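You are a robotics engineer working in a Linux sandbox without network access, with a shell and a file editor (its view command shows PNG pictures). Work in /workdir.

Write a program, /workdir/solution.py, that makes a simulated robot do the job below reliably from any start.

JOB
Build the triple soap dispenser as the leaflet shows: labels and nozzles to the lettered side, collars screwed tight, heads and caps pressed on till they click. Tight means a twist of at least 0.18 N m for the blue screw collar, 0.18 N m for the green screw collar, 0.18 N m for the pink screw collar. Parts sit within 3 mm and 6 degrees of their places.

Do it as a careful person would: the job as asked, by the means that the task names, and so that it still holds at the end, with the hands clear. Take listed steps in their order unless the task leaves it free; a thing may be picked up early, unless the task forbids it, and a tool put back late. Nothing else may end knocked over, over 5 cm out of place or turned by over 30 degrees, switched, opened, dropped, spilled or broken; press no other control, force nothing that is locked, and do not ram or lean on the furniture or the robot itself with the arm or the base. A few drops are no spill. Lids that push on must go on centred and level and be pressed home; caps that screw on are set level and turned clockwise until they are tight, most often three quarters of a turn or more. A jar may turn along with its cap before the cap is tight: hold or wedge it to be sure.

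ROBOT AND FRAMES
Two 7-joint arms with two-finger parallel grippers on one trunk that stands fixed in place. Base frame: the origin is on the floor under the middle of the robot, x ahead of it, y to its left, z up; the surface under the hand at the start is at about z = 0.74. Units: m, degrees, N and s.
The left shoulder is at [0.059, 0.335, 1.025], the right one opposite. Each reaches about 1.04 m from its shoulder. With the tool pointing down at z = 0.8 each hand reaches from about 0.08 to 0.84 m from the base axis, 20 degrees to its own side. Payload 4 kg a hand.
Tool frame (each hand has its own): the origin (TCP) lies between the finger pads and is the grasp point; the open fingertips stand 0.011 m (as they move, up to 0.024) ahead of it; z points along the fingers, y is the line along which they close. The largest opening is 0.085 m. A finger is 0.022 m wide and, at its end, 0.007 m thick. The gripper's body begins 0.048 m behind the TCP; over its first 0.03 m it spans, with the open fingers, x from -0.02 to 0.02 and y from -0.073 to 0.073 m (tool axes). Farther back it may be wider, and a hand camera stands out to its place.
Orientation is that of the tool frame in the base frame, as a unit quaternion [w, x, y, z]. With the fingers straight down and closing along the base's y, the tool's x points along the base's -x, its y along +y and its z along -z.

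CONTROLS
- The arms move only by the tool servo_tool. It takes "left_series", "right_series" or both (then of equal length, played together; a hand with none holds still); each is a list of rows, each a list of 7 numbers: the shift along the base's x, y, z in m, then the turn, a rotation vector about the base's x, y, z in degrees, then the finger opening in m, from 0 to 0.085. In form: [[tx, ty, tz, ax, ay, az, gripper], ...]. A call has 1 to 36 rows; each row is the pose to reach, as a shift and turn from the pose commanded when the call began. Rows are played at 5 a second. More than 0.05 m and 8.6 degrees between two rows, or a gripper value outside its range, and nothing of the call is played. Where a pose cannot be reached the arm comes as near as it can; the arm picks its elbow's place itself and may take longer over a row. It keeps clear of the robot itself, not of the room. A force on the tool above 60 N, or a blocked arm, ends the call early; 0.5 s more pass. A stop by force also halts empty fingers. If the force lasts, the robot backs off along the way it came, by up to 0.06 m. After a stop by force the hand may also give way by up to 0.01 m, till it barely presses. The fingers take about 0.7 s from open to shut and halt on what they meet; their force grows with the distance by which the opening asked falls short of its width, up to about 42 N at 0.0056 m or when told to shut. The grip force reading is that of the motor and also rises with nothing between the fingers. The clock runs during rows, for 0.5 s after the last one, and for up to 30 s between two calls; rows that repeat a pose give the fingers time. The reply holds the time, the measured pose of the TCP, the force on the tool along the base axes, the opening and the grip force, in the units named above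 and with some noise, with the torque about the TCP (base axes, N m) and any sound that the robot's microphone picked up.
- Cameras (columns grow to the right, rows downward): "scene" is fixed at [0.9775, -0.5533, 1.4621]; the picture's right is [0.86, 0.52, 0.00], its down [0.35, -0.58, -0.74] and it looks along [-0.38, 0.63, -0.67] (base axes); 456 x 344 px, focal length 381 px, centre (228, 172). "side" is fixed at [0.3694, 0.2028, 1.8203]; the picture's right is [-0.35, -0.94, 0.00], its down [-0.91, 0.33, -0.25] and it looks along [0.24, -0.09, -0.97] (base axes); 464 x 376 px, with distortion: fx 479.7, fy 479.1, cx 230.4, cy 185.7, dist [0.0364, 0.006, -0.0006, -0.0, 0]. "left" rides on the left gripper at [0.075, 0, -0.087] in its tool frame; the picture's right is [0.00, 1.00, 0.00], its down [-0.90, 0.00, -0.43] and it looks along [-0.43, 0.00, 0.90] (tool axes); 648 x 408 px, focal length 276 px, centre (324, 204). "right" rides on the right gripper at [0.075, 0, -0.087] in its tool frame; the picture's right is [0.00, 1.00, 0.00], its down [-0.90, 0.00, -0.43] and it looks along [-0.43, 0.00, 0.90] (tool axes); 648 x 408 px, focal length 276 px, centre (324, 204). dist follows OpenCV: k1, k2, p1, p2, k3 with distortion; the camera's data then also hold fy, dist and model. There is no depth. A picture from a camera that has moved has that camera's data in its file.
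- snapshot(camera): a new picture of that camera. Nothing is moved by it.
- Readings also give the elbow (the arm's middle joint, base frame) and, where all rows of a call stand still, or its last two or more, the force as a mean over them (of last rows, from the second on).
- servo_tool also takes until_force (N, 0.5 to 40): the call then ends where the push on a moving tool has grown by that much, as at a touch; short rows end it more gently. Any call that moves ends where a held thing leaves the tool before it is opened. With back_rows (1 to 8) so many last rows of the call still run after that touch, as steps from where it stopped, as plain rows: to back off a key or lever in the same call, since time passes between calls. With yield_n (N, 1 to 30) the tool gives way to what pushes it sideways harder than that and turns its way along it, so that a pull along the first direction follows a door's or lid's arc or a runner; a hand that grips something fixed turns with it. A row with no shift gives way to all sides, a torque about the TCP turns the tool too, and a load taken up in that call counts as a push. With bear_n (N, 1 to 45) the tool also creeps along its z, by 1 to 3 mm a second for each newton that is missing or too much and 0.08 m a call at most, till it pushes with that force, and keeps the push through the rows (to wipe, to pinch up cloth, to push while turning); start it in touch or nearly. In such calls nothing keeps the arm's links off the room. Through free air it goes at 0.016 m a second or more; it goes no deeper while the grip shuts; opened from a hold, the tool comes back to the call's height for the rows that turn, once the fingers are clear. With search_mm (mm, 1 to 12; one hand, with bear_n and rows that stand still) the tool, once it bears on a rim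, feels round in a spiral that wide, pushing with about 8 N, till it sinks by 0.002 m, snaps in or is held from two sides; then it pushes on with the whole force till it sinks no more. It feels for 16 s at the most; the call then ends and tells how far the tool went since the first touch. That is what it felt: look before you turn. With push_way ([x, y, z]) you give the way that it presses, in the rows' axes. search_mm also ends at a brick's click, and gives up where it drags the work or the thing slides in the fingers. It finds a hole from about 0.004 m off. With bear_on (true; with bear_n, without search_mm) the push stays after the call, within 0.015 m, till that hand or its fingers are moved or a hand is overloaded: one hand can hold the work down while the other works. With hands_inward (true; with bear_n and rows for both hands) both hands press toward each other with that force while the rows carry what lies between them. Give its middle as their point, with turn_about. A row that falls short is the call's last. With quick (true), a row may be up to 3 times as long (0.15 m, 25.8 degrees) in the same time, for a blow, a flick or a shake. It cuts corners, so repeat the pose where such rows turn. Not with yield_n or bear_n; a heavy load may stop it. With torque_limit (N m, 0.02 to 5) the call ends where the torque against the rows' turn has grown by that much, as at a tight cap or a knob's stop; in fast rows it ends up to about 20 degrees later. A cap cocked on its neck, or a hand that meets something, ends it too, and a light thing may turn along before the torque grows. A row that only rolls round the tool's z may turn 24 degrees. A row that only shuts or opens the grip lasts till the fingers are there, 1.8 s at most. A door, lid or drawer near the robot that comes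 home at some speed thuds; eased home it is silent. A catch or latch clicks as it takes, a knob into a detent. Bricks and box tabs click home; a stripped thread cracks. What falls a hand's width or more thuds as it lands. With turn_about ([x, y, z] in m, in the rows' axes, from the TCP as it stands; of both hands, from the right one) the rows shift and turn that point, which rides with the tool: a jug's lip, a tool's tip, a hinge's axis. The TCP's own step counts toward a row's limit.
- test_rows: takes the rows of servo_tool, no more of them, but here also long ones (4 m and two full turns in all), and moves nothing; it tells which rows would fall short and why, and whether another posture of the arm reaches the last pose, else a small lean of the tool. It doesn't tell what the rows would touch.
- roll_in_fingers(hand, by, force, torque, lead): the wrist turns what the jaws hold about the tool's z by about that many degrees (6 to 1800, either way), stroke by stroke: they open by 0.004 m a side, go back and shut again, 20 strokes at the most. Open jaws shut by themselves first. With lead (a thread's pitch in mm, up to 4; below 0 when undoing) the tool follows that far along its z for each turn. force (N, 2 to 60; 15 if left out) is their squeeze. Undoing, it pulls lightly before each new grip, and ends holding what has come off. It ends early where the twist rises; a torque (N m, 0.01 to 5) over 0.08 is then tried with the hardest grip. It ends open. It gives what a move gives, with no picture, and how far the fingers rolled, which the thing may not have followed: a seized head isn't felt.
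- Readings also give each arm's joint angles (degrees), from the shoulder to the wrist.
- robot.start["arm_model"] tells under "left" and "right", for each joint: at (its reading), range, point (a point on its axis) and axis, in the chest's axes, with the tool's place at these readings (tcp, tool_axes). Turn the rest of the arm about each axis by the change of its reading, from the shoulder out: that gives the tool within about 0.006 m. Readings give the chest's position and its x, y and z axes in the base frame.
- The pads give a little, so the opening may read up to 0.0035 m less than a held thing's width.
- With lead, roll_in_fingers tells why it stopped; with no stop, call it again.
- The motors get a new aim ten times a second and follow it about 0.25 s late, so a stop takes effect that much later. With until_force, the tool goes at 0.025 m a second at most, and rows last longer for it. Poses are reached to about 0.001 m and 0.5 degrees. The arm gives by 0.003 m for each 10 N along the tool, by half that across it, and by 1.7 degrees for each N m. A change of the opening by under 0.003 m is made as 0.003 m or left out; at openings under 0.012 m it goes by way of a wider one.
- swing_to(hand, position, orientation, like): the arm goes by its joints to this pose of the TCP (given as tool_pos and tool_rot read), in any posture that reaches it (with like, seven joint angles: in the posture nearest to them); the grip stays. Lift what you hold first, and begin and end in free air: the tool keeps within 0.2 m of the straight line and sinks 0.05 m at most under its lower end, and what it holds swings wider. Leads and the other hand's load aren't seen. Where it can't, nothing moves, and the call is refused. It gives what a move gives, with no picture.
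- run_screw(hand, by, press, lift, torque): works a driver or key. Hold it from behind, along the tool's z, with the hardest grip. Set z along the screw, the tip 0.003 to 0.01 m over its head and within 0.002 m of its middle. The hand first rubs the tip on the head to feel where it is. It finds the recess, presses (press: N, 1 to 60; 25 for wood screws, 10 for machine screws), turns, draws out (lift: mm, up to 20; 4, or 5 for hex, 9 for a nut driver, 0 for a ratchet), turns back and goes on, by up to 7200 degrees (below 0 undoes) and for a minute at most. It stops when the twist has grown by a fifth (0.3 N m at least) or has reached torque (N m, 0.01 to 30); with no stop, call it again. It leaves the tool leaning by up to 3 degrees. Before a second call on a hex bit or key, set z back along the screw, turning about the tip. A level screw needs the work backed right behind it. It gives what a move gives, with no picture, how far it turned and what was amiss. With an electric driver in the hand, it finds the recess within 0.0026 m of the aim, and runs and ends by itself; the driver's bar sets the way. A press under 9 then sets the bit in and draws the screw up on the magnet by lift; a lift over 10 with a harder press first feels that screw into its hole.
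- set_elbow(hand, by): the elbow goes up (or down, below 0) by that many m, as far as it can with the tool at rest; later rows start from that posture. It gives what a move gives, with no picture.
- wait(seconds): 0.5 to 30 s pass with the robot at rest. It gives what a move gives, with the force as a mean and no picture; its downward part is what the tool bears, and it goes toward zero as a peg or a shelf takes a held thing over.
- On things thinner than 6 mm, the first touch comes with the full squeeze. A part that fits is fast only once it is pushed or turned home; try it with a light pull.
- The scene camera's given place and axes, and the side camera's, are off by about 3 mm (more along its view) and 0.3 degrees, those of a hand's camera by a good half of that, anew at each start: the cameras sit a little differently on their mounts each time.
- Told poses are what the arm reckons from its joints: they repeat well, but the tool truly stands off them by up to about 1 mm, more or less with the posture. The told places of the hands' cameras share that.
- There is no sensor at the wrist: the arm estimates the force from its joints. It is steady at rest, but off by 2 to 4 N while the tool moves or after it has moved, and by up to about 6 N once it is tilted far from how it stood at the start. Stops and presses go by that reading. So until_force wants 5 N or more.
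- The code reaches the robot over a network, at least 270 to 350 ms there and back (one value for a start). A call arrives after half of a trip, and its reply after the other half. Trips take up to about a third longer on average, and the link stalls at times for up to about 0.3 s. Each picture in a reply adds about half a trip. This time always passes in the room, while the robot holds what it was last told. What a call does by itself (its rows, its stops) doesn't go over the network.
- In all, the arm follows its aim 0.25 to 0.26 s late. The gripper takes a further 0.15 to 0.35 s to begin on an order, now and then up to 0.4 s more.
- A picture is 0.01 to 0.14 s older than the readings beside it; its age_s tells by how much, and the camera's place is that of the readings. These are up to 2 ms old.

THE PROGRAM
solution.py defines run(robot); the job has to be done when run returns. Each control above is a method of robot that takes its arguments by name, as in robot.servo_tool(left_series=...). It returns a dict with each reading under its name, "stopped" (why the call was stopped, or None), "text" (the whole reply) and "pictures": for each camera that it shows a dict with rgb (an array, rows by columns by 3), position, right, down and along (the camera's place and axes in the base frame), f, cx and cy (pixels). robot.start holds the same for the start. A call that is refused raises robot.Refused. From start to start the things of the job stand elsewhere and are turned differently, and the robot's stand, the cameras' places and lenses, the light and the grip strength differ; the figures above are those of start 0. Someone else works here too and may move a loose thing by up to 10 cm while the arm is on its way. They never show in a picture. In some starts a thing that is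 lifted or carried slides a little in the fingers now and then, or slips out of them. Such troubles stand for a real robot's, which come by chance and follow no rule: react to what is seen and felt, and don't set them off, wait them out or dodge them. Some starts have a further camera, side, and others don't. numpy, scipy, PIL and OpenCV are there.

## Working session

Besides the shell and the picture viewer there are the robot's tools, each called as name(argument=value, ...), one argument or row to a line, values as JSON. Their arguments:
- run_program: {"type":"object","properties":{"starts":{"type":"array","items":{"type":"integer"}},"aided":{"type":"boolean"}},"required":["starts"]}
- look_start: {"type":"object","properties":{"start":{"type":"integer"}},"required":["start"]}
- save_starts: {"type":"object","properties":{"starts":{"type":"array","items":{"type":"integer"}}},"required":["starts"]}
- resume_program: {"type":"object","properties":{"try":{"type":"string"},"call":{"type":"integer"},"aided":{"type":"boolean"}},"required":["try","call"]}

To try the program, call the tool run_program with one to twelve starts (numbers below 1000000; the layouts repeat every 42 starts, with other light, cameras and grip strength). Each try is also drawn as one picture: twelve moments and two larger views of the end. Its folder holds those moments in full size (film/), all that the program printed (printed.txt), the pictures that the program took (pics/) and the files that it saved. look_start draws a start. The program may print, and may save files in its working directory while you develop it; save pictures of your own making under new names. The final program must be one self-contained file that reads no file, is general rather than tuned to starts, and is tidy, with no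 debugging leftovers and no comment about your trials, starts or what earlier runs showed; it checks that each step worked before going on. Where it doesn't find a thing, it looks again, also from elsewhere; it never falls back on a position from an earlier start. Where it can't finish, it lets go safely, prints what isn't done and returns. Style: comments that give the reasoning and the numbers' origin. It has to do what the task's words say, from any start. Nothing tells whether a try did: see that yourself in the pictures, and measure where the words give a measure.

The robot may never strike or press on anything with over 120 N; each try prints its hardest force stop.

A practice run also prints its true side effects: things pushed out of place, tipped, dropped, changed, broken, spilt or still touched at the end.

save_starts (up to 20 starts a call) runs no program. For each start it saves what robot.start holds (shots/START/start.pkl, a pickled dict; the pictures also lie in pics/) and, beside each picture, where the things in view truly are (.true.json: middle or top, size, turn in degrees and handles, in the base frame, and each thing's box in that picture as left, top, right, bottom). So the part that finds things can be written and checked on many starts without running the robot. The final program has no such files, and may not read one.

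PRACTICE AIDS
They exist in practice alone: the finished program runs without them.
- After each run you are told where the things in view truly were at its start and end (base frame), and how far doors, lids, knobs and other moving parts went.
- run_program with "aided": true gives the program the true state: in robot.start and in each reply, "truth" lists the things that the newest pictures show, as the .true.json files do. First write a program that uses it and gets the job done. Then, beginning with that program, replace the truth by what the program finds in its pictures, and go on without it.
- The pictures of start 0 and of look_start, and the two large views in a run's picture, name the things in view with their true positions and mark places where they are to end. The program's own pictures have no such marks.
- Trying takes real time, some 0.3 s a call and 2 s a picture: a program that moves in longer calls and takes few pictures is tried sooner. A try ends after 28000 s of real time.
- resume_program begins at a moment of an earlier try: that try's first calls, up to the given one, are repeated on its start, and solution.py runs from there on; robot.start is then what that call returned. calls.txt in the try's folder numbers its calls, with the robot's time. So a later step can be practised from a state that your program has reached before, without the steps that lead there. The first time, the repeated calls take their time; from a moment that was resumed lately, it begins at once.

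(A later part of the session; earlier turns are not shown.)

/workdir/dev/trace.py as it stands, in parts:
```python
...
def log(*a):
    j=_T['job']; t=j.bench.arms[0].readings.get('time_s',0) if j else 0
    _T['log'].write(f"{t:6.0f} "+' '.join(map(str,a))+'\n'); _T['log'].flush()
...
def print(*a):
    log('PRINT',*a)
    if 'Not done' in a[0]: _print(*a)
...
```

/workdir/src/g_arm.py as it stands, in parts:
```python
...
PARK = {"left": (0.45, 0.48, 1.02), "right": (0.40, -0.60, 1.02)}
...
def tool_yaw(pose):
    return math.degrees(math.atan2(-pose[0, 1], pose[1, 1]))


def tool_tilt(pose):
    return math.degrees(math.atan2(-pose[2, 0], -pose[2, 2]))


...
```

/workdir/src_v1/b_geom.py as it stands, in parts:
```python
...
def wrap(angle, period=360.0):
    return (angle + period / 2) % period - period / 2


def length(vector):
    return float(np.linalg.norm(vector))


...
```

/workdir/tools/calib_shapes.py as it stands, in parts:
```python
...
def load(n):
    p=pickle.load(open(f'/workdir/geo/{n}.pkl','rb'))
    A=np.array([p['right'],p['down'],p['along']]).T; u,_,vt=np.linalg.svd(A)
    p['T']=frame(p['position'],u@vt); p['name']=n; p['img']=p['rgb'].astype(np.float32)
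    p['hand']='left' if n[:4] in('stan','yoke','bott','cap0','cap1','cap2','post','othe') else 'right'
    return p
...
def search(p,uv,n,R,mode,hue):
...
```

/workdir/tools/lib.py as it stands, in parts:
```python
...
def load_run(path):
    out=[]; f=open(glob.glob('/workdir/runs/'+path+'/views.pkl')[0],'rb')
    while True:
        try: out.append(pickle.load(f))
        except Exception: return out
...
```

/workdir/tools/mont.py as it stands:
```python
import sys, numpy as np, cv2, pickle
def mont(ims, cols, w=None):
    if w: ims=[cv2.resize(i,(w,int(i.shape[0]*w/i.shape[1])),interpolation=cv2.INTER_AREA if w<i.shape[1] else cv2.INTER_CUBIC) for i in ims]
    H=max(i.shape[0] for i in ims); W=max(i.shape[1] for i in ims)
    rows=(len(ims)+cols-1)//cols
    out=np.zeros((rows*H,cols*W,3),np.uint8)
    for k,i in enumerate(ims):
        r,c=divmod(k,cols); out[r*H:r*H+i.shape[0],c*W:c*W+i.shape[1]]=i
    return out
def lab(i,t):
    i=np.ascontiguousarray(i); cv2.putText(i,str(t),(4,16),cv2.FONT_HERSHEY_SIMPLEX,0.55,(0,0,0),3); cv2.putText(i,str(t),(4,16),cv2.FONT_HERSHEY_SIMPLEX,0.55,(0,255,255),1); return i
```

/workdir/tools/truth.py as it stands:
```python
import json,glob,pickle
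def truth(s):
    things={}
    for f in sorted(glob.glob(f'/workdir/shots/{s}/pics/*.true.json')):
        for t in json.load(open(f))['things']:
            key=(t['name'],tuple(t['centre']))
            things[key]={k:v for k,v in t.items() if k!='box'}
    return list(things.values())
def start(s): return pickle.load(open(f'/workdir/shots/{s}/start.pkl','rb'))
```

```bash
cd /workdir && cat > tools/headstat.py <<'E'
import re,glob,sys
for f in sorted(sum((glob.glob(f'/workdir/runs/{g}/log.txt') for g in sys.argv[1:]),[])):
    out=[];on=False
    for l in open(f):
        if ' TAKE ' in l: on='head' in l; nb=0; out+=['|'] if on else []
        if not on: continue
        if ' bear ' in l and l.split()[2]!='6': nb+=1; last=l.split()[2]
        if ' TOP ' in l: out.append('TOP'); nb=0
        m=re.search(r'FITTED .* (\S+) (\w+)$',l)
        if m: out.append(f"{m.group(1)}{'c' if m.group(2)=='True' else 'x'}({nb})"); nb=0
    if out: print(f.split('/')[-2][4:],' '.join(out).replace('| |','|'))
E
python3 tools/headstat.py '024*' '025*' '026*' '027*'; grep -A16 -h ' TOP ' runs/027_start118/log.txt | grep -E 'TOP|bear' | cut -c1-100
```

```text
start112 | -0.0c(0) | 0.8x(0) 0.5c(0) | 0.5c(0)
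start113 | -0.2c(0) | -4.6x(0) -9.1x(0) -5.2c(0) | 1.3c(0)
start49 | 2.1x(0) 2.7c(0) | 0.2c(0) | 1.3c(0)
start56 | 2.3c(0) | 0.0x(0) 1.5c(0) | 0.1x(0) 0.7c(0)
start59 | 0.2c(0) | -0.1c(0) | -2.2x(0) -2.5c(0)
start65 | 0.3c(0) | -0.2c(0) | 0.5c(0)
start72 | 0.9c(0) | -0.1c(0) | 0.3c(0)
start114 | | 3.0x(6) | -5.1x(6) | 2.1x(6) TOP 1.3c(4) | -0.1c(6) | -0.2c(6)
start115 | -0.2c(4) | | -0.3x(6) TOP -0.3c(5) | 0.2c(2)
start117 | 6.4c(2) |
start118 | -1.4x(6) TOP -1.5c(8) | -1.4c(4) | 7.5x(6) | -1.5x(6) TOP -1.5c(4)
start121 | 0.2c(4) | | -0.4x(6) TOP -1.4c(4) | 0.4c(6)
start122 | | -1.8x(6) TOP 0.6c(5) | 3.4x(6) | 0.5c(6) | -5.4x(6) | 3.9x(6) | 0.7x(6) TOP 1.6c(5)
  1750 TOP -10
  1763 bear 14 [-0.   0.1] [-2.   1.9 15. ] 0.3 False
  1765 bear 20 [-0.5  0.5] [-3.   2.4 20.6] 0.5 False
  1768 bear 25 [-0.8  0.6] [-1.7  0.4 25.3] 1.9 False
  1771 bear 30 [-0.4  0.1] [-2.5  0.9 30.2] 2.0 False
  1773 bear 35 [-0.6  0.2] [-3.8  2.2 35.2] 2.0 False
  1776 bear 40 [-1.   0.6] [-2.1  0.1 40.1] 2.1 False
  1778 bear 45 [-0.5  0. ] [-3.4  1.7 45.8] 2.1 False
  1781 bear 45 [-0.8  0.4] [-2.1  0.3 44.7] 2.1 False
  1783   reply servo_tool ['bear_n', 'push_way'] ['heard: snap']
  1783 bear 6 [-0.5  0.1] [1.4 0.2 8.2] 1.4 True
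  1993 TOP -10
  2002 bear 14 [ 0.1 -0.2] [-1.9 -0.9 13.3] -0.1 False
  2005 bear 20 [-0.5 -0.2] [-2.6  0.  19.6] 0.0 False
  2008 bear 25 [-0.7  0. ] [-2.8 -1.  24.2] 0.1 False
  2010   reply servo_tool ['bear_n', 'push_way'] ['heard: snap']
  2010 bear 30 [-0.7 -0.2] [-3.1 -0.5 28.5] 1.4 True
  2012 bear 6 [-0.8 -0.1] [1.4 2.1 5.9] 1.1 True
```

```bash
cd /workdir && cat > tools/pressstat.py <<'E'
import re,glob,sys
for f in sorted(sum((glob.glob(f'/workdir/runs/{g}/log.txt') for g in sys.argv[2:]),[])):
    out='';on=False
    for l in open(f):
        if ' TAKE ' in l:
            on=sys.argv[1] in l
            if out: print(f.split('/')[-2][9:],out); out=''
            t=re.search(r'tilt \S+ (\S+)',l).group(1)
        if not on: continue
        if ' TOUCH ' in l: out+=f"t{t} T{l.split()[3]} "
        m=re.search(r' bear (\d+) \[[^\]]*\] \[([^\]]*)\] (\S+) (\w+)',l)
        if m: F=[float(x) for x in m.group(2).split()]; out+=f"{m.group(1)}:{m.group(3)}{'*'*(m.group(4)=='True')}({(F[0]**2+F[1]**2)**.5:.0f}) "
        if ' TOP ' in l: out+='\n        TOP'+l.split()[-1]+' '
        m=re.search(r'FITTED .*(\[.*\]) (\S+) (\w+)$',l)
        if m: out+=f"y{m.group(2)} "
    if out: print(f.split('/')[-2][9:],out)
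E
python3 tools/pressstat.py head '027*'; python3 tools/pressstat.py cap '027*' | grep -v '^116'
```

```text
114 t0 T0.2 14:0.2(3) 20:0.4(4) 20:0.5(2) 25:0.7(3) 25:1.0(2) 30:3.3(2) 6:2.5(2) y3.0 
114 t0 T-1.2 14:0.1(1) 20:0.0(2) 20:0.2(2) 25:0.3(3) 25:0.4(3) 30:2.5(2) 6:2.3(4) y-5.1 
114 t0 T-1.0 14:0.6(3) 20:0.7(3) 20:0.7(1) 25:0.8(2) 25:0.9(2) 30:3.4(3) 6:2.8(2) y2.1 
        TOP0 14:0.2(3) 20:0.4(2) 25:0.5(4) 30:1.6*(3) 6:1.3*(3) y1.3 
114 t0 T0.4 14:0.2(4) 20:0.4(4) 20:0.4(3) 25:0.5(2) 25:0.7(3) 30:1.7*(3) 6:1.5*(1) y-0.1 
114 t-10 T0.5 14:0.1(4) 20:0.4(4) 20:0.7(4) 25:0.8(3) 25:0.9(2) 30:1.6*(4) 6:1.2*(2) y-0.2 
115 t-10 T0.2 14:0.0(3) 20:0.2(4) 20:0.3(3) 25:1.3*(5) 6:1.3*(2) y-0.2 
115 t0 T-0.9 14:0.0(2) 20:0.1(2) 20:0.1(2) 25:0.2(3) 25:0.3(3) 30:0.5(5) 6:-0.1(3) y-0.3 
        TOP0 14:0.3(3) 20:0.4(4) 25:0.5(2) 30:0.2(4) 35:1.4*(3) 6:0.7*(1) y-0.3 
115 t10 T0.5 14:0.3(2) 20:1.5*(2) 6:1.5*(2) y0.2 
117 t0 T0.5 14:1.0(3) 20:1.9*(3) 6:1.8*(1) y6.4 
118 t0 T0.2 14:0.1(3) 20:0.2(3) 20:0.3(3) 25:0.5(3) 25:0.7(2) 30:3.6(1) 6:3.3(3) y-1.4 
        TOP-10 14:0.3(3) 20:0.5(4) 25:1.9(2) 30:2.0(3) 35:2.0(4) 40:2.1(2) 45:2.1(4) 45:2.1(2) 6:1.4*(1) y-1.5 
118 t-10 T0.3 14:0.2(2) 20:0.4(3) 20:0.5(1) 25:1.6*(3) 6:1.3*(3) y-1.4 
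118 t10 T0.6 14:0.3(2) 20:0.6(3) 20:0.6(2) 25:0.8(2) 25:1.0(3) 30:4.8(3) 6:3.8(4) y7.5 
118 t-10 T-0.9 14:0.3(2) 20:0.4(3) 20:0.6(2) 25:0.7(3) 25:0.8(3) 30:1.0(4) 6:0.2(1) y-1.5 
        TOP-10 14:-0.1(2) 20:0.0(3) 25:0.1(3) 30:1.4*(3) 6:1.1*(3) y-1.5 
121 t10 T0.1 14:0.4(3) 20:0.5(3) 20:0.6(1) 25:1.5*(3) 6:1.4*(2) y0.2 
121 t0 T0.3 14:0.2(2) 20:0.3(3) 20:0.4(2) 25:0.7(2) 25:0.7(1) 30:0.8(3) 6:0.4(3) y-0.4 
        TOP0 14:0.3(2) 20:0.4(3) 25:0.5(4) 30:1.6*(3) 6:1.4*(2) y-1.4 
121 t0 T0.6 14:0.4(4) 20:0.7(4) 20:0.7(4) 25:0.9(2) 25:0.9(2) 30:1.7*(2) 6:1.7*(2) y0.4 
122 t0 T0.1 14:0.3(2) 20:0.3(3) 20:0.3(1) 25:0.4(2) 25:0.4(2) 30:2.1(2) 6:1.1(2) y-1.8 
        TOP0 14:0.2(3) 20:0.4(3) 25:0.5(3) 30:0.6(2) 35:1.7*(6) 6:1.0*(1) y0.6 
122 t0 T0.2 14:0.3(2) 20:0.6(2) 20:0.7(1) 25:0.9(1) 25:1.1(1) 30:3.0(2) 6:2.4(2) y3.4 
122 t0 T-1.2 14:0.4(4) 20:0.1(4) 20:0.2(3) 25:0.3(4) 25:0.4(2) 30:1.4*(2) 6:1.1*(1) y0.5 
122 t0 T-0.1 14:0.2(1) 20:0.3(3) 20:0.3(2) 25:0.3(3) 25:0.3(2) 30:0.5(3) 6:-0.1(1) y-5.4 
122 t0 T-1.1 14:0.1(2) 20:0.3(3) 20:0.3(1) 25:0.6(5) 25:0.4(1) 30:1.3(2) 6:0.4(3) y3.9 
122 t0 T-1.3 14:0.2(1) 20:0.4(2) 20:0.4(2) 25:0.5(2) 25:0.5(2) 30:0.8(3) 6:0.5(2) y0.7 
        TOP0 14:0.3(2) 20:0.5(2) 25:0.6(3) 30:0.7(4) 35:1.4*(4) 6:1.0*(1) y1.6 
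114 t-10 T5.4 t-10 T5.9 t-10 T-0.4 14:0.2(2) 20:0.4(4) 20:1.4*(3) 6:1.3*(3) y0.0 
114 t10 T0.0 14:0.2(3) 20:1.5*(4) 6:1.5*(3) y0.0 
115 t0 T0.0 14:0.2(3) 20:0.2(4) 20:0.3(2) 25:0.3(3) 25:0.4(2) 30:2.8*(1) 6:2.8*(6) y0.0 
115 t0 T-0.3 14:0.1(3) 20:0.2(3) 20:0.2(3) 25:1.0*(3) 6:1.0*(3) y0.0 
117 t0 T-0.2 14:0.4*(5) 6:1.4*(2) y-0.0 
117 t-20 T5.5 t-20 T6.2 t-20 T-0.1 14:0.3(6) 20:0.4(7) 20:0.7(4) 25:1.6*(8) 6:1.6*(6) y0.0 
118 t0 T-0.4 14:-0.1(3) 20:0.8*(6) 6:0.8*(3) y-0.0 
118 t0 T0.2 14:0.2(4) 20:1.6*(5) 6:1.6*(3) y0.0 
120 t0 T-0.0 14:0.2(4) 20:0.2(5) 20:0.3(3) 25:1.3*(5) 6:1.3*(4) y0.0 
121 t0 T6.2 t0 T-0.1 14:0.2(4) 20:0.3(4) 20:0.3(3) 25:1.1*(3) 6:1.1*(3) y-0.0 
121 t0 T-0.4 14:1.1*(4) 6:1.2*(1) y-0.0 
122 t0 T0.0 14:0.1(4) 20:0.3(6) 20:0.3(4) 25:1.3*(5) 6:1.3*(5) y-0.0 
122 t0 T5.6 t0 T5.7 t0 T-0.2 14:0.2(2) 20:0.3(3) 20:0.3(2) 25:1.5*(2) 6:1.6*(2) y0.0 
```

```bash
cd /workdir && grep -A62 'TAKE green head' runs/024_start113/log.txt | grep -v -E 'build|refit|travel|in hand' | cut -c1-170; cat dev/turn1.py | head -40; tail -c 600 runs/027_start117/calls.txt; grep -n -c . runs/027_start117/calls.txt; awk '$0 ~ / 15(4[0-9]|5[0-9])\./' runs/027_start117/calls.txt | cut -c1-120
```

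```text
  1299 TAKE green head left cost 2.4 tilt 20 20 lean 0 0 roll 40 15
  1314 # 109 left take 
  1325 # 110 left take 
  1337 # 111 left put true-held [ 1.1  0.3 -0.2] tilt 0 yaw 1
  1342 # 112 left put true-held [ 1.1  0.7 -0.3] tilt 0 yaw 1
  1348 aim [0.2 0.3] [ 0.   0.  -0.1]
  1350 TOUCH True 0.8 [ 0.2 -0.8] [-2.0, 1.4, -0.8]
  1362 # 113 left check_fitted 
  1362 FITTED green head [-0.4 -0.3] -4.6 False
  1379   reply servo_tool ['bear_n', 'push_way'] ['stops so far: 1', 'stopped in row 8 (left hand): the arm was blocked; the commanded pose is now the measured one']
  1379 PRINT Setback: the green head has not clicked
  1381   reply wait ['seconds'] ['stops so far: 1']
  1382   reply servo_tool [] ['stops so far: 1']
  1384   reply wait ['seconds'] ['stops so far: 1']
  1386   reply wait ['seconds'] ['stops so far: 1']
  1386 # 114 left check_fitted 
  1386 FITTED green head [-0.7 -0.3] -9.1 False
  1388   reply servo_tool [] ['stops so far: 1']
  1390   reply servo_tool ['until_force'] ['stops so far: 1']
  1391   reply servo_tool [] ['stops so far: 1']
  1393   reply servo_tool ['until_force'] ['stops so far: 1', "stopped in row 5 (left hand): the force on the tool changed by as much as was asked; the commanded pose now
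  1396   reply servo_tool ['bear_n', 'push_way'] ['heard: snap', 'stops so far: 1']
  1397   reply servo_tool [] ['stops so far: 1']
  1399   reply servo_tool [] ['stops so far: 1']
  1400   reply wait ['seconds'] ['stops so far: 1']
  1400 # 115 left check_fitted 
  1400 FITTED green head [-1.  -0.1] -5.2 True
  1400 TAKE pink head right cost 6.1 tilt -30 -30 lean 0 0 roll 73 237
  1406   reply servo_tool [] ['stops so far: 1']
  1408   reply servo_tool [] ['stops so far: 1']
  1410   reply servo_tool [] ['stops so far: 1']
  1412   reply wait ['seconds'] ['stops so far: 1']
  1412 # 116 right take 
  1419   reply servo_tool ['until_force'] ['stops so far: 1']
  1421   reply wait ['seconds'] ['stops so far: 1']
  1421 # 117 right take 
  1421 GONE pink head
  1421 PRINT Setback: the pink head is not where it was
  1423   reply wait ['seconds'] ['stops so far: 1']
  1425   reply wait ['seconds'] ['stops so far: 1']
  1428   reply servo_tool [] ['stops so far: 1']
  1430   reply servo_tool [] ['stops so far: 1']
HX,HY,HYAW=0.6696,0.0028,38.8
def log(*a): pass
def run(robot):
    st=robot.start
    st.update(robot.wait(seconds=0.5)); st['arm_model']={'left':{'point':[0,[.06,.335,0]]}}; st['pictures']=robot.snapshot(camera='left')['pictures']
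    a=Arm(robot,'left',dict(st))
    def show(tag):
        t=[t for t in robot.snapshot(camera='left')['truth'] if t['name'] in('green pump head','green screw collar','dispenser stand','green dispenser bottle')]
        print(tag,a.width,a.readings['left_torque'][2],[(x['name'][-6:],x['yaw'],x['centre'][2]) for x in t])
    head=upright(HX,HY,0.892,HYAW)
    hold=tool_on(HEAD,tool_yaw(a.pose)-HYAW,tool_tilt(a.pose))
    a.opening=0.034; a.move(shifted(head@hold,z=0.03)); a.descend(head@hold); show('open')
    for ang in (6,6,-12):
        a.set_fingers(0); show('shut')
        p=a.pose
        a.play([nudge(np.array([0,0,0,0,0,ang*k/4]),head[:3,3])@p for k in (1,2,3,4,4)]); show(f'turned {ang}')
        a.set_fingers(0.034); show('open')
vo_tool
852 1699.4 s servo_tool
853 1700.7 s wait
854 1701.1 s snapshot
855 1706.2 s servo_tool
856 1710.3 s servo_tool
857 1711.7 s wait
858 1712.0 s snapshot
859 1716.3 s servo_tool
860 1720.8 s servo_tool
861 1722.2 s wait
862 1722.5 s snapshot
863 1727.6 s servo_tool
864 1730.9 s servo_tool
865 1732.2 s wait
866 1732.6 s snapshot
867 1735.7 s servo_tool
868 1737.1 s wait
869 1737.4 s snapshot
870 1740.5 s servo_tool
871 1743.3 s servo_tool
872 1744.6 s wait
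873 1745.0 s snapshot
874 1748.1 s servo_tool
875 1749.5 s wait
876 1749.8 s snapshot
877 1751.6 s servo_tool
878 1754.8 s servo_tool
878
764 1540.8 s servo_tool
765 1542.1 s wait
766 1542.5 s snapshot
767 1544.3 s servo_tool
768 1546.2 s servo_tool
769 1547.6 s wait
770 1547.9 s snapshot
771 1549.8 s servo_tool
772 1551.1 s servo_tool
773 1552.3 s servo_tool
774 1554.3 s servo_tool
775 1556.2 s servo_tool
776 1558.8 s servo_tool
```

```bash
cd /workdir && cat > tools/facets.py <<'E'
exec(open('/workdir/tools/lib.py').read())
key=sys.argv[1]; rows=[]
for path in sorted(sum((glob.glob('/workdir/runs/'+g) for g in sys.argv[2:]),[])):
    if not os.path.exists(path+'/views.pkl'): continue
    D=load_run(path.split('/')[-1])
    for i,d in enumerate(D):
        if d['tag']=='put' and d['load'] and key in d['load'][0] and D[i-1]['tag']=='take':
            col=d['load'][0].split()[0]
            def rel(e):
                ts=[t for t in e['truth'] or [] if key in t['name'] and col in t['name']]
                return round(wrap(tool_yaw(e['tool'])-ts[0]['yaw']),1) if ts and ts[0]['tilt']<6 else None
            j=i
            while j+1<len(D) and D[j+1]['tag'] in('put','look_at'): j+=1
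            after=rel(D[j+1]) if j+1<len(D) and D[j+1]['tag']=='check_fitted' else None
            rows.append((rel(D[i-1]),rel(D[i]),rel(D[j]),after,round(d['width']*1e3,1),round(tool_tilt(d['tool']))))
rows=[r for r in rows if None not in r[:3]]
pickle.dump(rows,open('/tmp/rows.pkl','wb'))
a=np.array([r[0] for r in rows]); dl=np.array([wrap(r[2]-r[0]) for r in rows]); w=np.array([r[4] for r in rows])
ok=[r for r in rows if r[3] is not None]; b=np.array([r[2] for r in ok]); d2=np.array([wrap(r[3]-r[2]) for r in ok])
print(len(rows),'sd',dl.std(),d2.std())
for n in (8,10,12,14,16,18,20,24,28,32):
    z=(dl*np.exp(1j*np.radians(n*a))).mean()*2; z2=(d2*np.exp(1j*np.radians(n*b))).mean()*2
    print(n,f'grip {abs(z):.2f} ph {np.degrees(np.angle(z)):.0f} | press {abs(z2):.2f} ph {np.degrees(np.angle(z2)):.0f}')
E
python3 tools/facets.py head '021*' '024*' '027*'; python3 -c "
import pickle
for r in sorted(pickle.load(open('/tmp/rows.pkl','rb')),key=lambda r:r[0]%90): print(round(r[0]%90),round(r[2]-r[0]),None if r[3] is None else round(r[3]-r[2]),r[4],r[5],end=' | ')"; echo; python3 tools/facets.py bottle '021*' '024*' '027*'
```

```text
60 sd 20.839330536805214 2.432651516727958
8 grip 5.48 ph 1 | press 1.60 ph -86
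10 grip 5.20 ph -178 | press 1.31 ph 82
12 grip 5.10 ph 4 | press 0.19 ph 140
14 grip 5.31 ph -173 | press 1.34 ph -98
16 grip 5.61 ph 8 | press 1.34 ph 72
18 grip 5.72 ph -173 | press 0.35 ph -144
20 grip 5.53 ph 6 | press 0.71 ph -93
24 grip 5.14 ph 8 | press 0.18 ph 100
28 grip 5.54 ph 11 | press 0.44 ph 71
32 grip 5.35 ph 11 | press 1.21 ph -97
0 0 0 23.6 0 | 0 1 -1 23.6 0 | 0 162 None 23.7 0 | 0 0 0 23.9 -10 | 0 -1 0 23.6 0 | 1 -2 0 24.1 -10 | 15 0 0 23.6 0 | 15 -1 -7 23.7 10 | 15 1 -1 23.9 0 | 15 0 -1 23.5 0 | 15 0 4 23.6 -10 | 27 1 None 24.0 -15 | 27 0 None 24.0 15 | 29 1 None 23.5 0 | 29 1 None 23.6 0 | 29 0 None 23.6 0 | 29 0 None 23.5 0 | 30 0 None 23.5 0 | 30 0 6 24.0 20 | 30 -1 0 24.1 -10 | 30 0 0 23.7 -10 | 30 1 None 24.1 -15 | 30 0 0 24.0 10 | 30 0 0 23.8 0 | 30 -1 -1 23.8 0 | 30 2 0 23.7 0 | 30 0 None 23.6 0 | 30 0 None 23.6 0 | 30 0 0 24.1 -10 | 30 0 None 24.1 -15 | 31 0 0 23.9 -30 | 31 -1 0 24.0 -30 | 31 0 5 23.8 0 | 31 -1 0 24.0 10 | 59 0 -4 23.8 0 | 60 -1 -2 23.6 0 | 60 1 -1 23.7 10 | 60 -4 -5 23.7 0 | 60 0 -5 23.6 0 | 60 0 0 23.6 0 | 60 1 None 24.0 30 | 60 -1 1 23.6 0 | 61 0 -4 23.8 0 | 61 -2 0 23.6 -10 | 61 0 None 23.6 0 | 74 1 None 23.6 0 | 74 0 None 23.6 -15 | 74 1 None 23.2 -30 | 74 1 4 23.6 0 | 75 0 1 23.6 10 | 75 1 -2 23.5 10 | 75 -1 0 23.6 0 | 76 -2 0 23.7 -10 | 88 2 0 23.8 0 | 89 1 0 23.9 -20 | 90 0 1 23.7 0 | 90 0 -1 23.6 0 | 90 0 2 23.7 0 | 90 0 0 24.0 10 | 90 0 0 23.7 0 | 
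90 sd 13.47640553607821 0.4580621223753579
8 grip 2.63 ph 63 | press 0.19 ph 102
10 grip 2.93 ph 136 | press 0.06 ph 63
12 grip 3.88 ph -160 | press 0.26 ph -19
14 grip 3.06 ph -91 | press 0.12 ph -87
16 grip 2.99 ph -18 | press 0.10 ph -115
18 grip 2.74 ph 30 | press 0.13 ph 167
20 grip 2.50 ph 89 | press 0.09 ph 35
24 grip 3.45 ph -138 | press 0.11 ph -16
28 grip 2.90 ph 4 | press 0.13 ph -91
32 grip 2.48 ph 111 | press 0.19 ph 82
```

```bash
cd /workdir && python3 -c "
import pickle,collections
D=collections.defaultdict(list)
for r in pickle.load(open('/tmp/rows.pkl','rb')):
    D[round(r[0]%90/15)*15%90].append((round((r[0]+7.5)%15-7.5),round(r[2]-r[0]),r[4]))
for k in sorted(D): print(k,' '.join(f'{a}>{a+b}({w})' for a,b,w in sorted(D[k])))"
```

```text
0 -1>-1(26.4) -1>-1(26.9) 0>0(26.2) 0>0(26.4) 0>0(26.4) 0>0(26.5) 0>0(26.7) 0>0(26.8) 0>0(26.8) 0>0(26.9) 0>1(26.5) 1>0(26.4) 1>0(26.8) 1>1(26.8) 1>1(26.9)
15 -1>-1(27.5) -1>-1(27.6) 0>0(27.6) 1>1(27.6) 1>2(27.6) 2>6(27.6)
30 -3>-3(26.8) -3>1(26.6) -1>-2(26.9) -1>-1(26.8) -1>-1(26.9) 0>-1(26.4) 0>-1(26.8) 0>-1(26.9) 0>0(26.4) 0>0(26.7) 0>0(26.8) 0>0(26.8) 0>0(26.8) 0>0(26.8) 0>0(26.9) 0>2(26.8) 1>0(26.8) 1>0(26.9) 1>1(26.7) 1>1(26.7) 1>1(26.8) 1>1(26.8) 1>1(26.8) 1>2(26.9) 1>2(26.9) 2>0(26.7) 2>1(26.3) 2>1(26.6) 2>1(26.9) 2>1(26.9) 2>2(26.8) 2>235(26.9) 3>2(26.8)
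45 -4>-4(27.6) -3>-3(27.6) -2>-2(27.5) -1>-1(27.6) 0>0(27.6) 0>0(27.6) 0>3(27.5) 0>4(27.6) 1>1(27.6) 2>2(27.5)
60 -2>-2(26.9) -1>-1(26.9) -1>-1(26.9) 0>-2(26.8) 0>-1(26.8) 0>-1(26.8) 0>0(26.3) 0>0(26.3) 0>0(26.4) 0>0(26.8) 0>0(26.8) 1>-19(26.4) 1>-1(26.9) 1>0(26.8) 1>1(26.9) 1>1(26.9) 1>2(26.7) 2>0(26.8) 2>0(26.9) 2>2(26.9)
75 0>0(27.5) 0>0(27.5) 0>0(27.5) 0>0(27.6) 0>1(27.6) 1>1(27.5)
```

```bash
cd /workdir && cat > /tmp/s6.py <<'E'
exec(open('/workdir/tools/lib.py').read())
out=[]
for path in sorted(sum((glob.glob('/workdir/runs/'+g) for g in ('021*','024*','027*')),[])):
    if not os.path.exists(path+'/views.pkl'): continue
    for d in load_run(path.split('/')[-1]):
        s=1 if d['side']=='left' else -1; t=d['tool']; w=t[:3,3]-.3095*t[:3,2]
        A=np.array([.059,-s*.335]); B=np.array(PARK['right' if s>0 else 'left'][:2])
        def dist(p): u=np.clip((p-A)@(B-A)/((B-A)@(B-A)),0,1); return length(p-A-u*(B-A))
        out.append((round(dist(w[:2]),3),round(dist(t[:2,3]),3),round(w[0],3),round(w[1],2),round(w[2],2),d['side'][0],d['tag'],path[-12:]))
for k in (0,1,2):
    for o in sorted(out,key=lambda o:o[k])[:7]: print(*o)
    print()
E
python3 /tmp/s6.py; grep -h -o 'row [0-9]*: [a-z0-9 ]*' runs/02[1-7]*/log.txt | sed 's/row [0-9]*: //' | sort | uniq -c; grep -l 'out of reach' runs/02[1-7]*/log.txt
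```

```text
0.116 0.148 0.191 -0.29 1.22 l take 021_start111
0.119 0.301 0.105 0.22 1.11 r check_fitted 027_start122
0.12 0.148 0.194 -0.29 1.04 l take 021_start111
0.12 0.302 0.105 0.22 1.15 r put 027_start122
0.121 0.147 0.194 -0.29 1.07 l take 021_start111
0.122 0.303 0.107 0.22 1.13 r put 027_start122
0.126 0.092 0.274 0.28 1.21 r take /024_start65

0.126 0.092 0.274 0.28 1.21 r take /024_start65
0.127 0.093 0.273 0.28 1.11 r take /024_start65
0.158 0.094 0.277 0.25 1.22 r take 021_start107
0.158 0.094 0.278 0.25 1.07 r take 021_start107
0.161 0.095 0.28 0.24 1.1 r take 021_start107
0.121 0.147 0.194 -0.29 1.07 l take 021_start111
0.116 0.148 0.191 -0.29 1.22 l take 021_start111

0.41 0.391 0.077 0.07 1.2 l look_at 027_start122
0.428 0.556 0.086 0.09 1.2 l look_at 027_start122
0.12 0.302 0.105 0.22 1.15 r put 027_start122
0.119 0.301 0.105 0.22 1.11 r check_fitted 027_start122
0.122 0.303 0.107 0.22 1.13 r put 027_start122
0.292 0.388 0.113 -0.05 1.2 l look_at 027_start121
0.174 0.261 0.116 0.17 1.24 r look_at 027_start121

      3 joint 4
     12 joint 4 at its end 
     19 joint 6 at its end 
     55 the arm would meet the other arm
runs/023_start43/log.txt
runs/023_start45/log.txt
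runs/023_start46/log.txt
runs/023_start48/log.txt
runs/023_start50/log.txt
runs/023_start51/log.txt
runs/027_start114/log.txt
runs/027_start119/log.txt
runs/027_start121/log.txt
```

```bash
cd /workdir && python3 - <<'E'
import re,glob,ast,collections
R=collections.defaultdict(list)
for f in sorted(glob.glob('runs/02[4-7]*/log.txt')):
    L=open(f).read().split('\n')
    for i,l in enumerate(L):
        m=re.match(r' *\d+ ([a-z ]+) (\[\(.*\)\])$',l)
        if m:
            e=ast.literal_eval(m.group(2))[0]
            if len(e)==5: R[m.group(1).split()[-1],'FOUND' in L[i+1]].append((e[1],e[2],e[3]))
for k in sorted(R): print(k,' '.join(f'{a}/{b}/{c}' for a,b,c in sorted(R[k])[:12]))
E
export OMP_NUM_THREADS=1 OPENBLAS_NUM_THREADS=1; time python3 tools/t_fallen.py
```

```text
('bottle', True) 0.53/233/0.68 0.59/172/0.28 0.59/178/0.78 0.59/196/0.84 0.61/230/0.73 0.63/252/0.77 0.65/181/0.75 0.67/164/0.76 0.67/200/0.78 0.67/213/0.82 0.68/197/0.77 0.68/237/0.73
('cap', False) 0.04/186/0.99 0.16/77/0.75 0.19/216/0.95 0.2/123/-0.02 0.24/54/0.82 0.25/118/-0.17 0.29/92/0.67 0.33/180/0.91 0.34/122/0.95 0.35/91/0.26 0.38/144/0.41 0.41/63/-0.09
('cap', True) 0.5/70/0.33 0.5/102/0.24 0.63/38/0.47 0.77/187/0.84 0.78/178/0.82 0.82/187/0.65 0.87/168/0.79 0.87/174/0.72 0.9/173/0.63 0.91/177/0.62 0.91/190/0.61 0.92/173/0.71
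('collar', True) 0.71/274/0.76 0.78/202/0.83 0.78/203/0.88 0.78/273/0.78 0.79/197/0.84 0.8/200/0.71 0.8/209/0.92 0.8/283/0.62 0.81/184/0.93 0.81/278/0.77 0.82/263/0.82 0.85/200/0.77
('head', True) 0.6/237/0.56 0.62/218/0.71 0.72/244/0.75 0.74/234/0.67 0.77/244/0.66 0.82/227/0.7 0.84/240/0.62 0.85/217/0.74 0.85/219/0.71 0.88/228/0.67 0.9/224/0.7 0.9/228/0.67
('insert', False) 0.27/192/-0.05 0.39/167/0.32 0.41/169/0.66 0.43/49/-0.46
('insert', True) 0.67/276/0.21 0.7/272/-0.27 0.73/269/0.18 0.75/269/0.44 0.75/270/-0.01 0.76/274/0.31 0.8/276/0.26 0.81/275/0.27
('yoke', False) 0.06/352/0.45 0.31/192/0.36
('yoke', True) 0.71/441/0.52 0.84/307/0.74
0 cap amt 0.34 sup 0.85 fill 0.65 gap 0.06 err [ 2.1 -0.3 -4.8] 18 0 1.5s BAD
19 cap amt 0.55 sup 0.81 fill 0.57 gap 0.07 err [-31.1 -27.2   1.5] 91 0 1.2s BAD
33 insert amt 0.37 sup 0.51 fill 0.09 gap 1.00 err [-1.8 -6.4  0.1] 83 82 2.4s BAD
real	1m26.761s
user	1m26.569s
sys	0m0.144s
```

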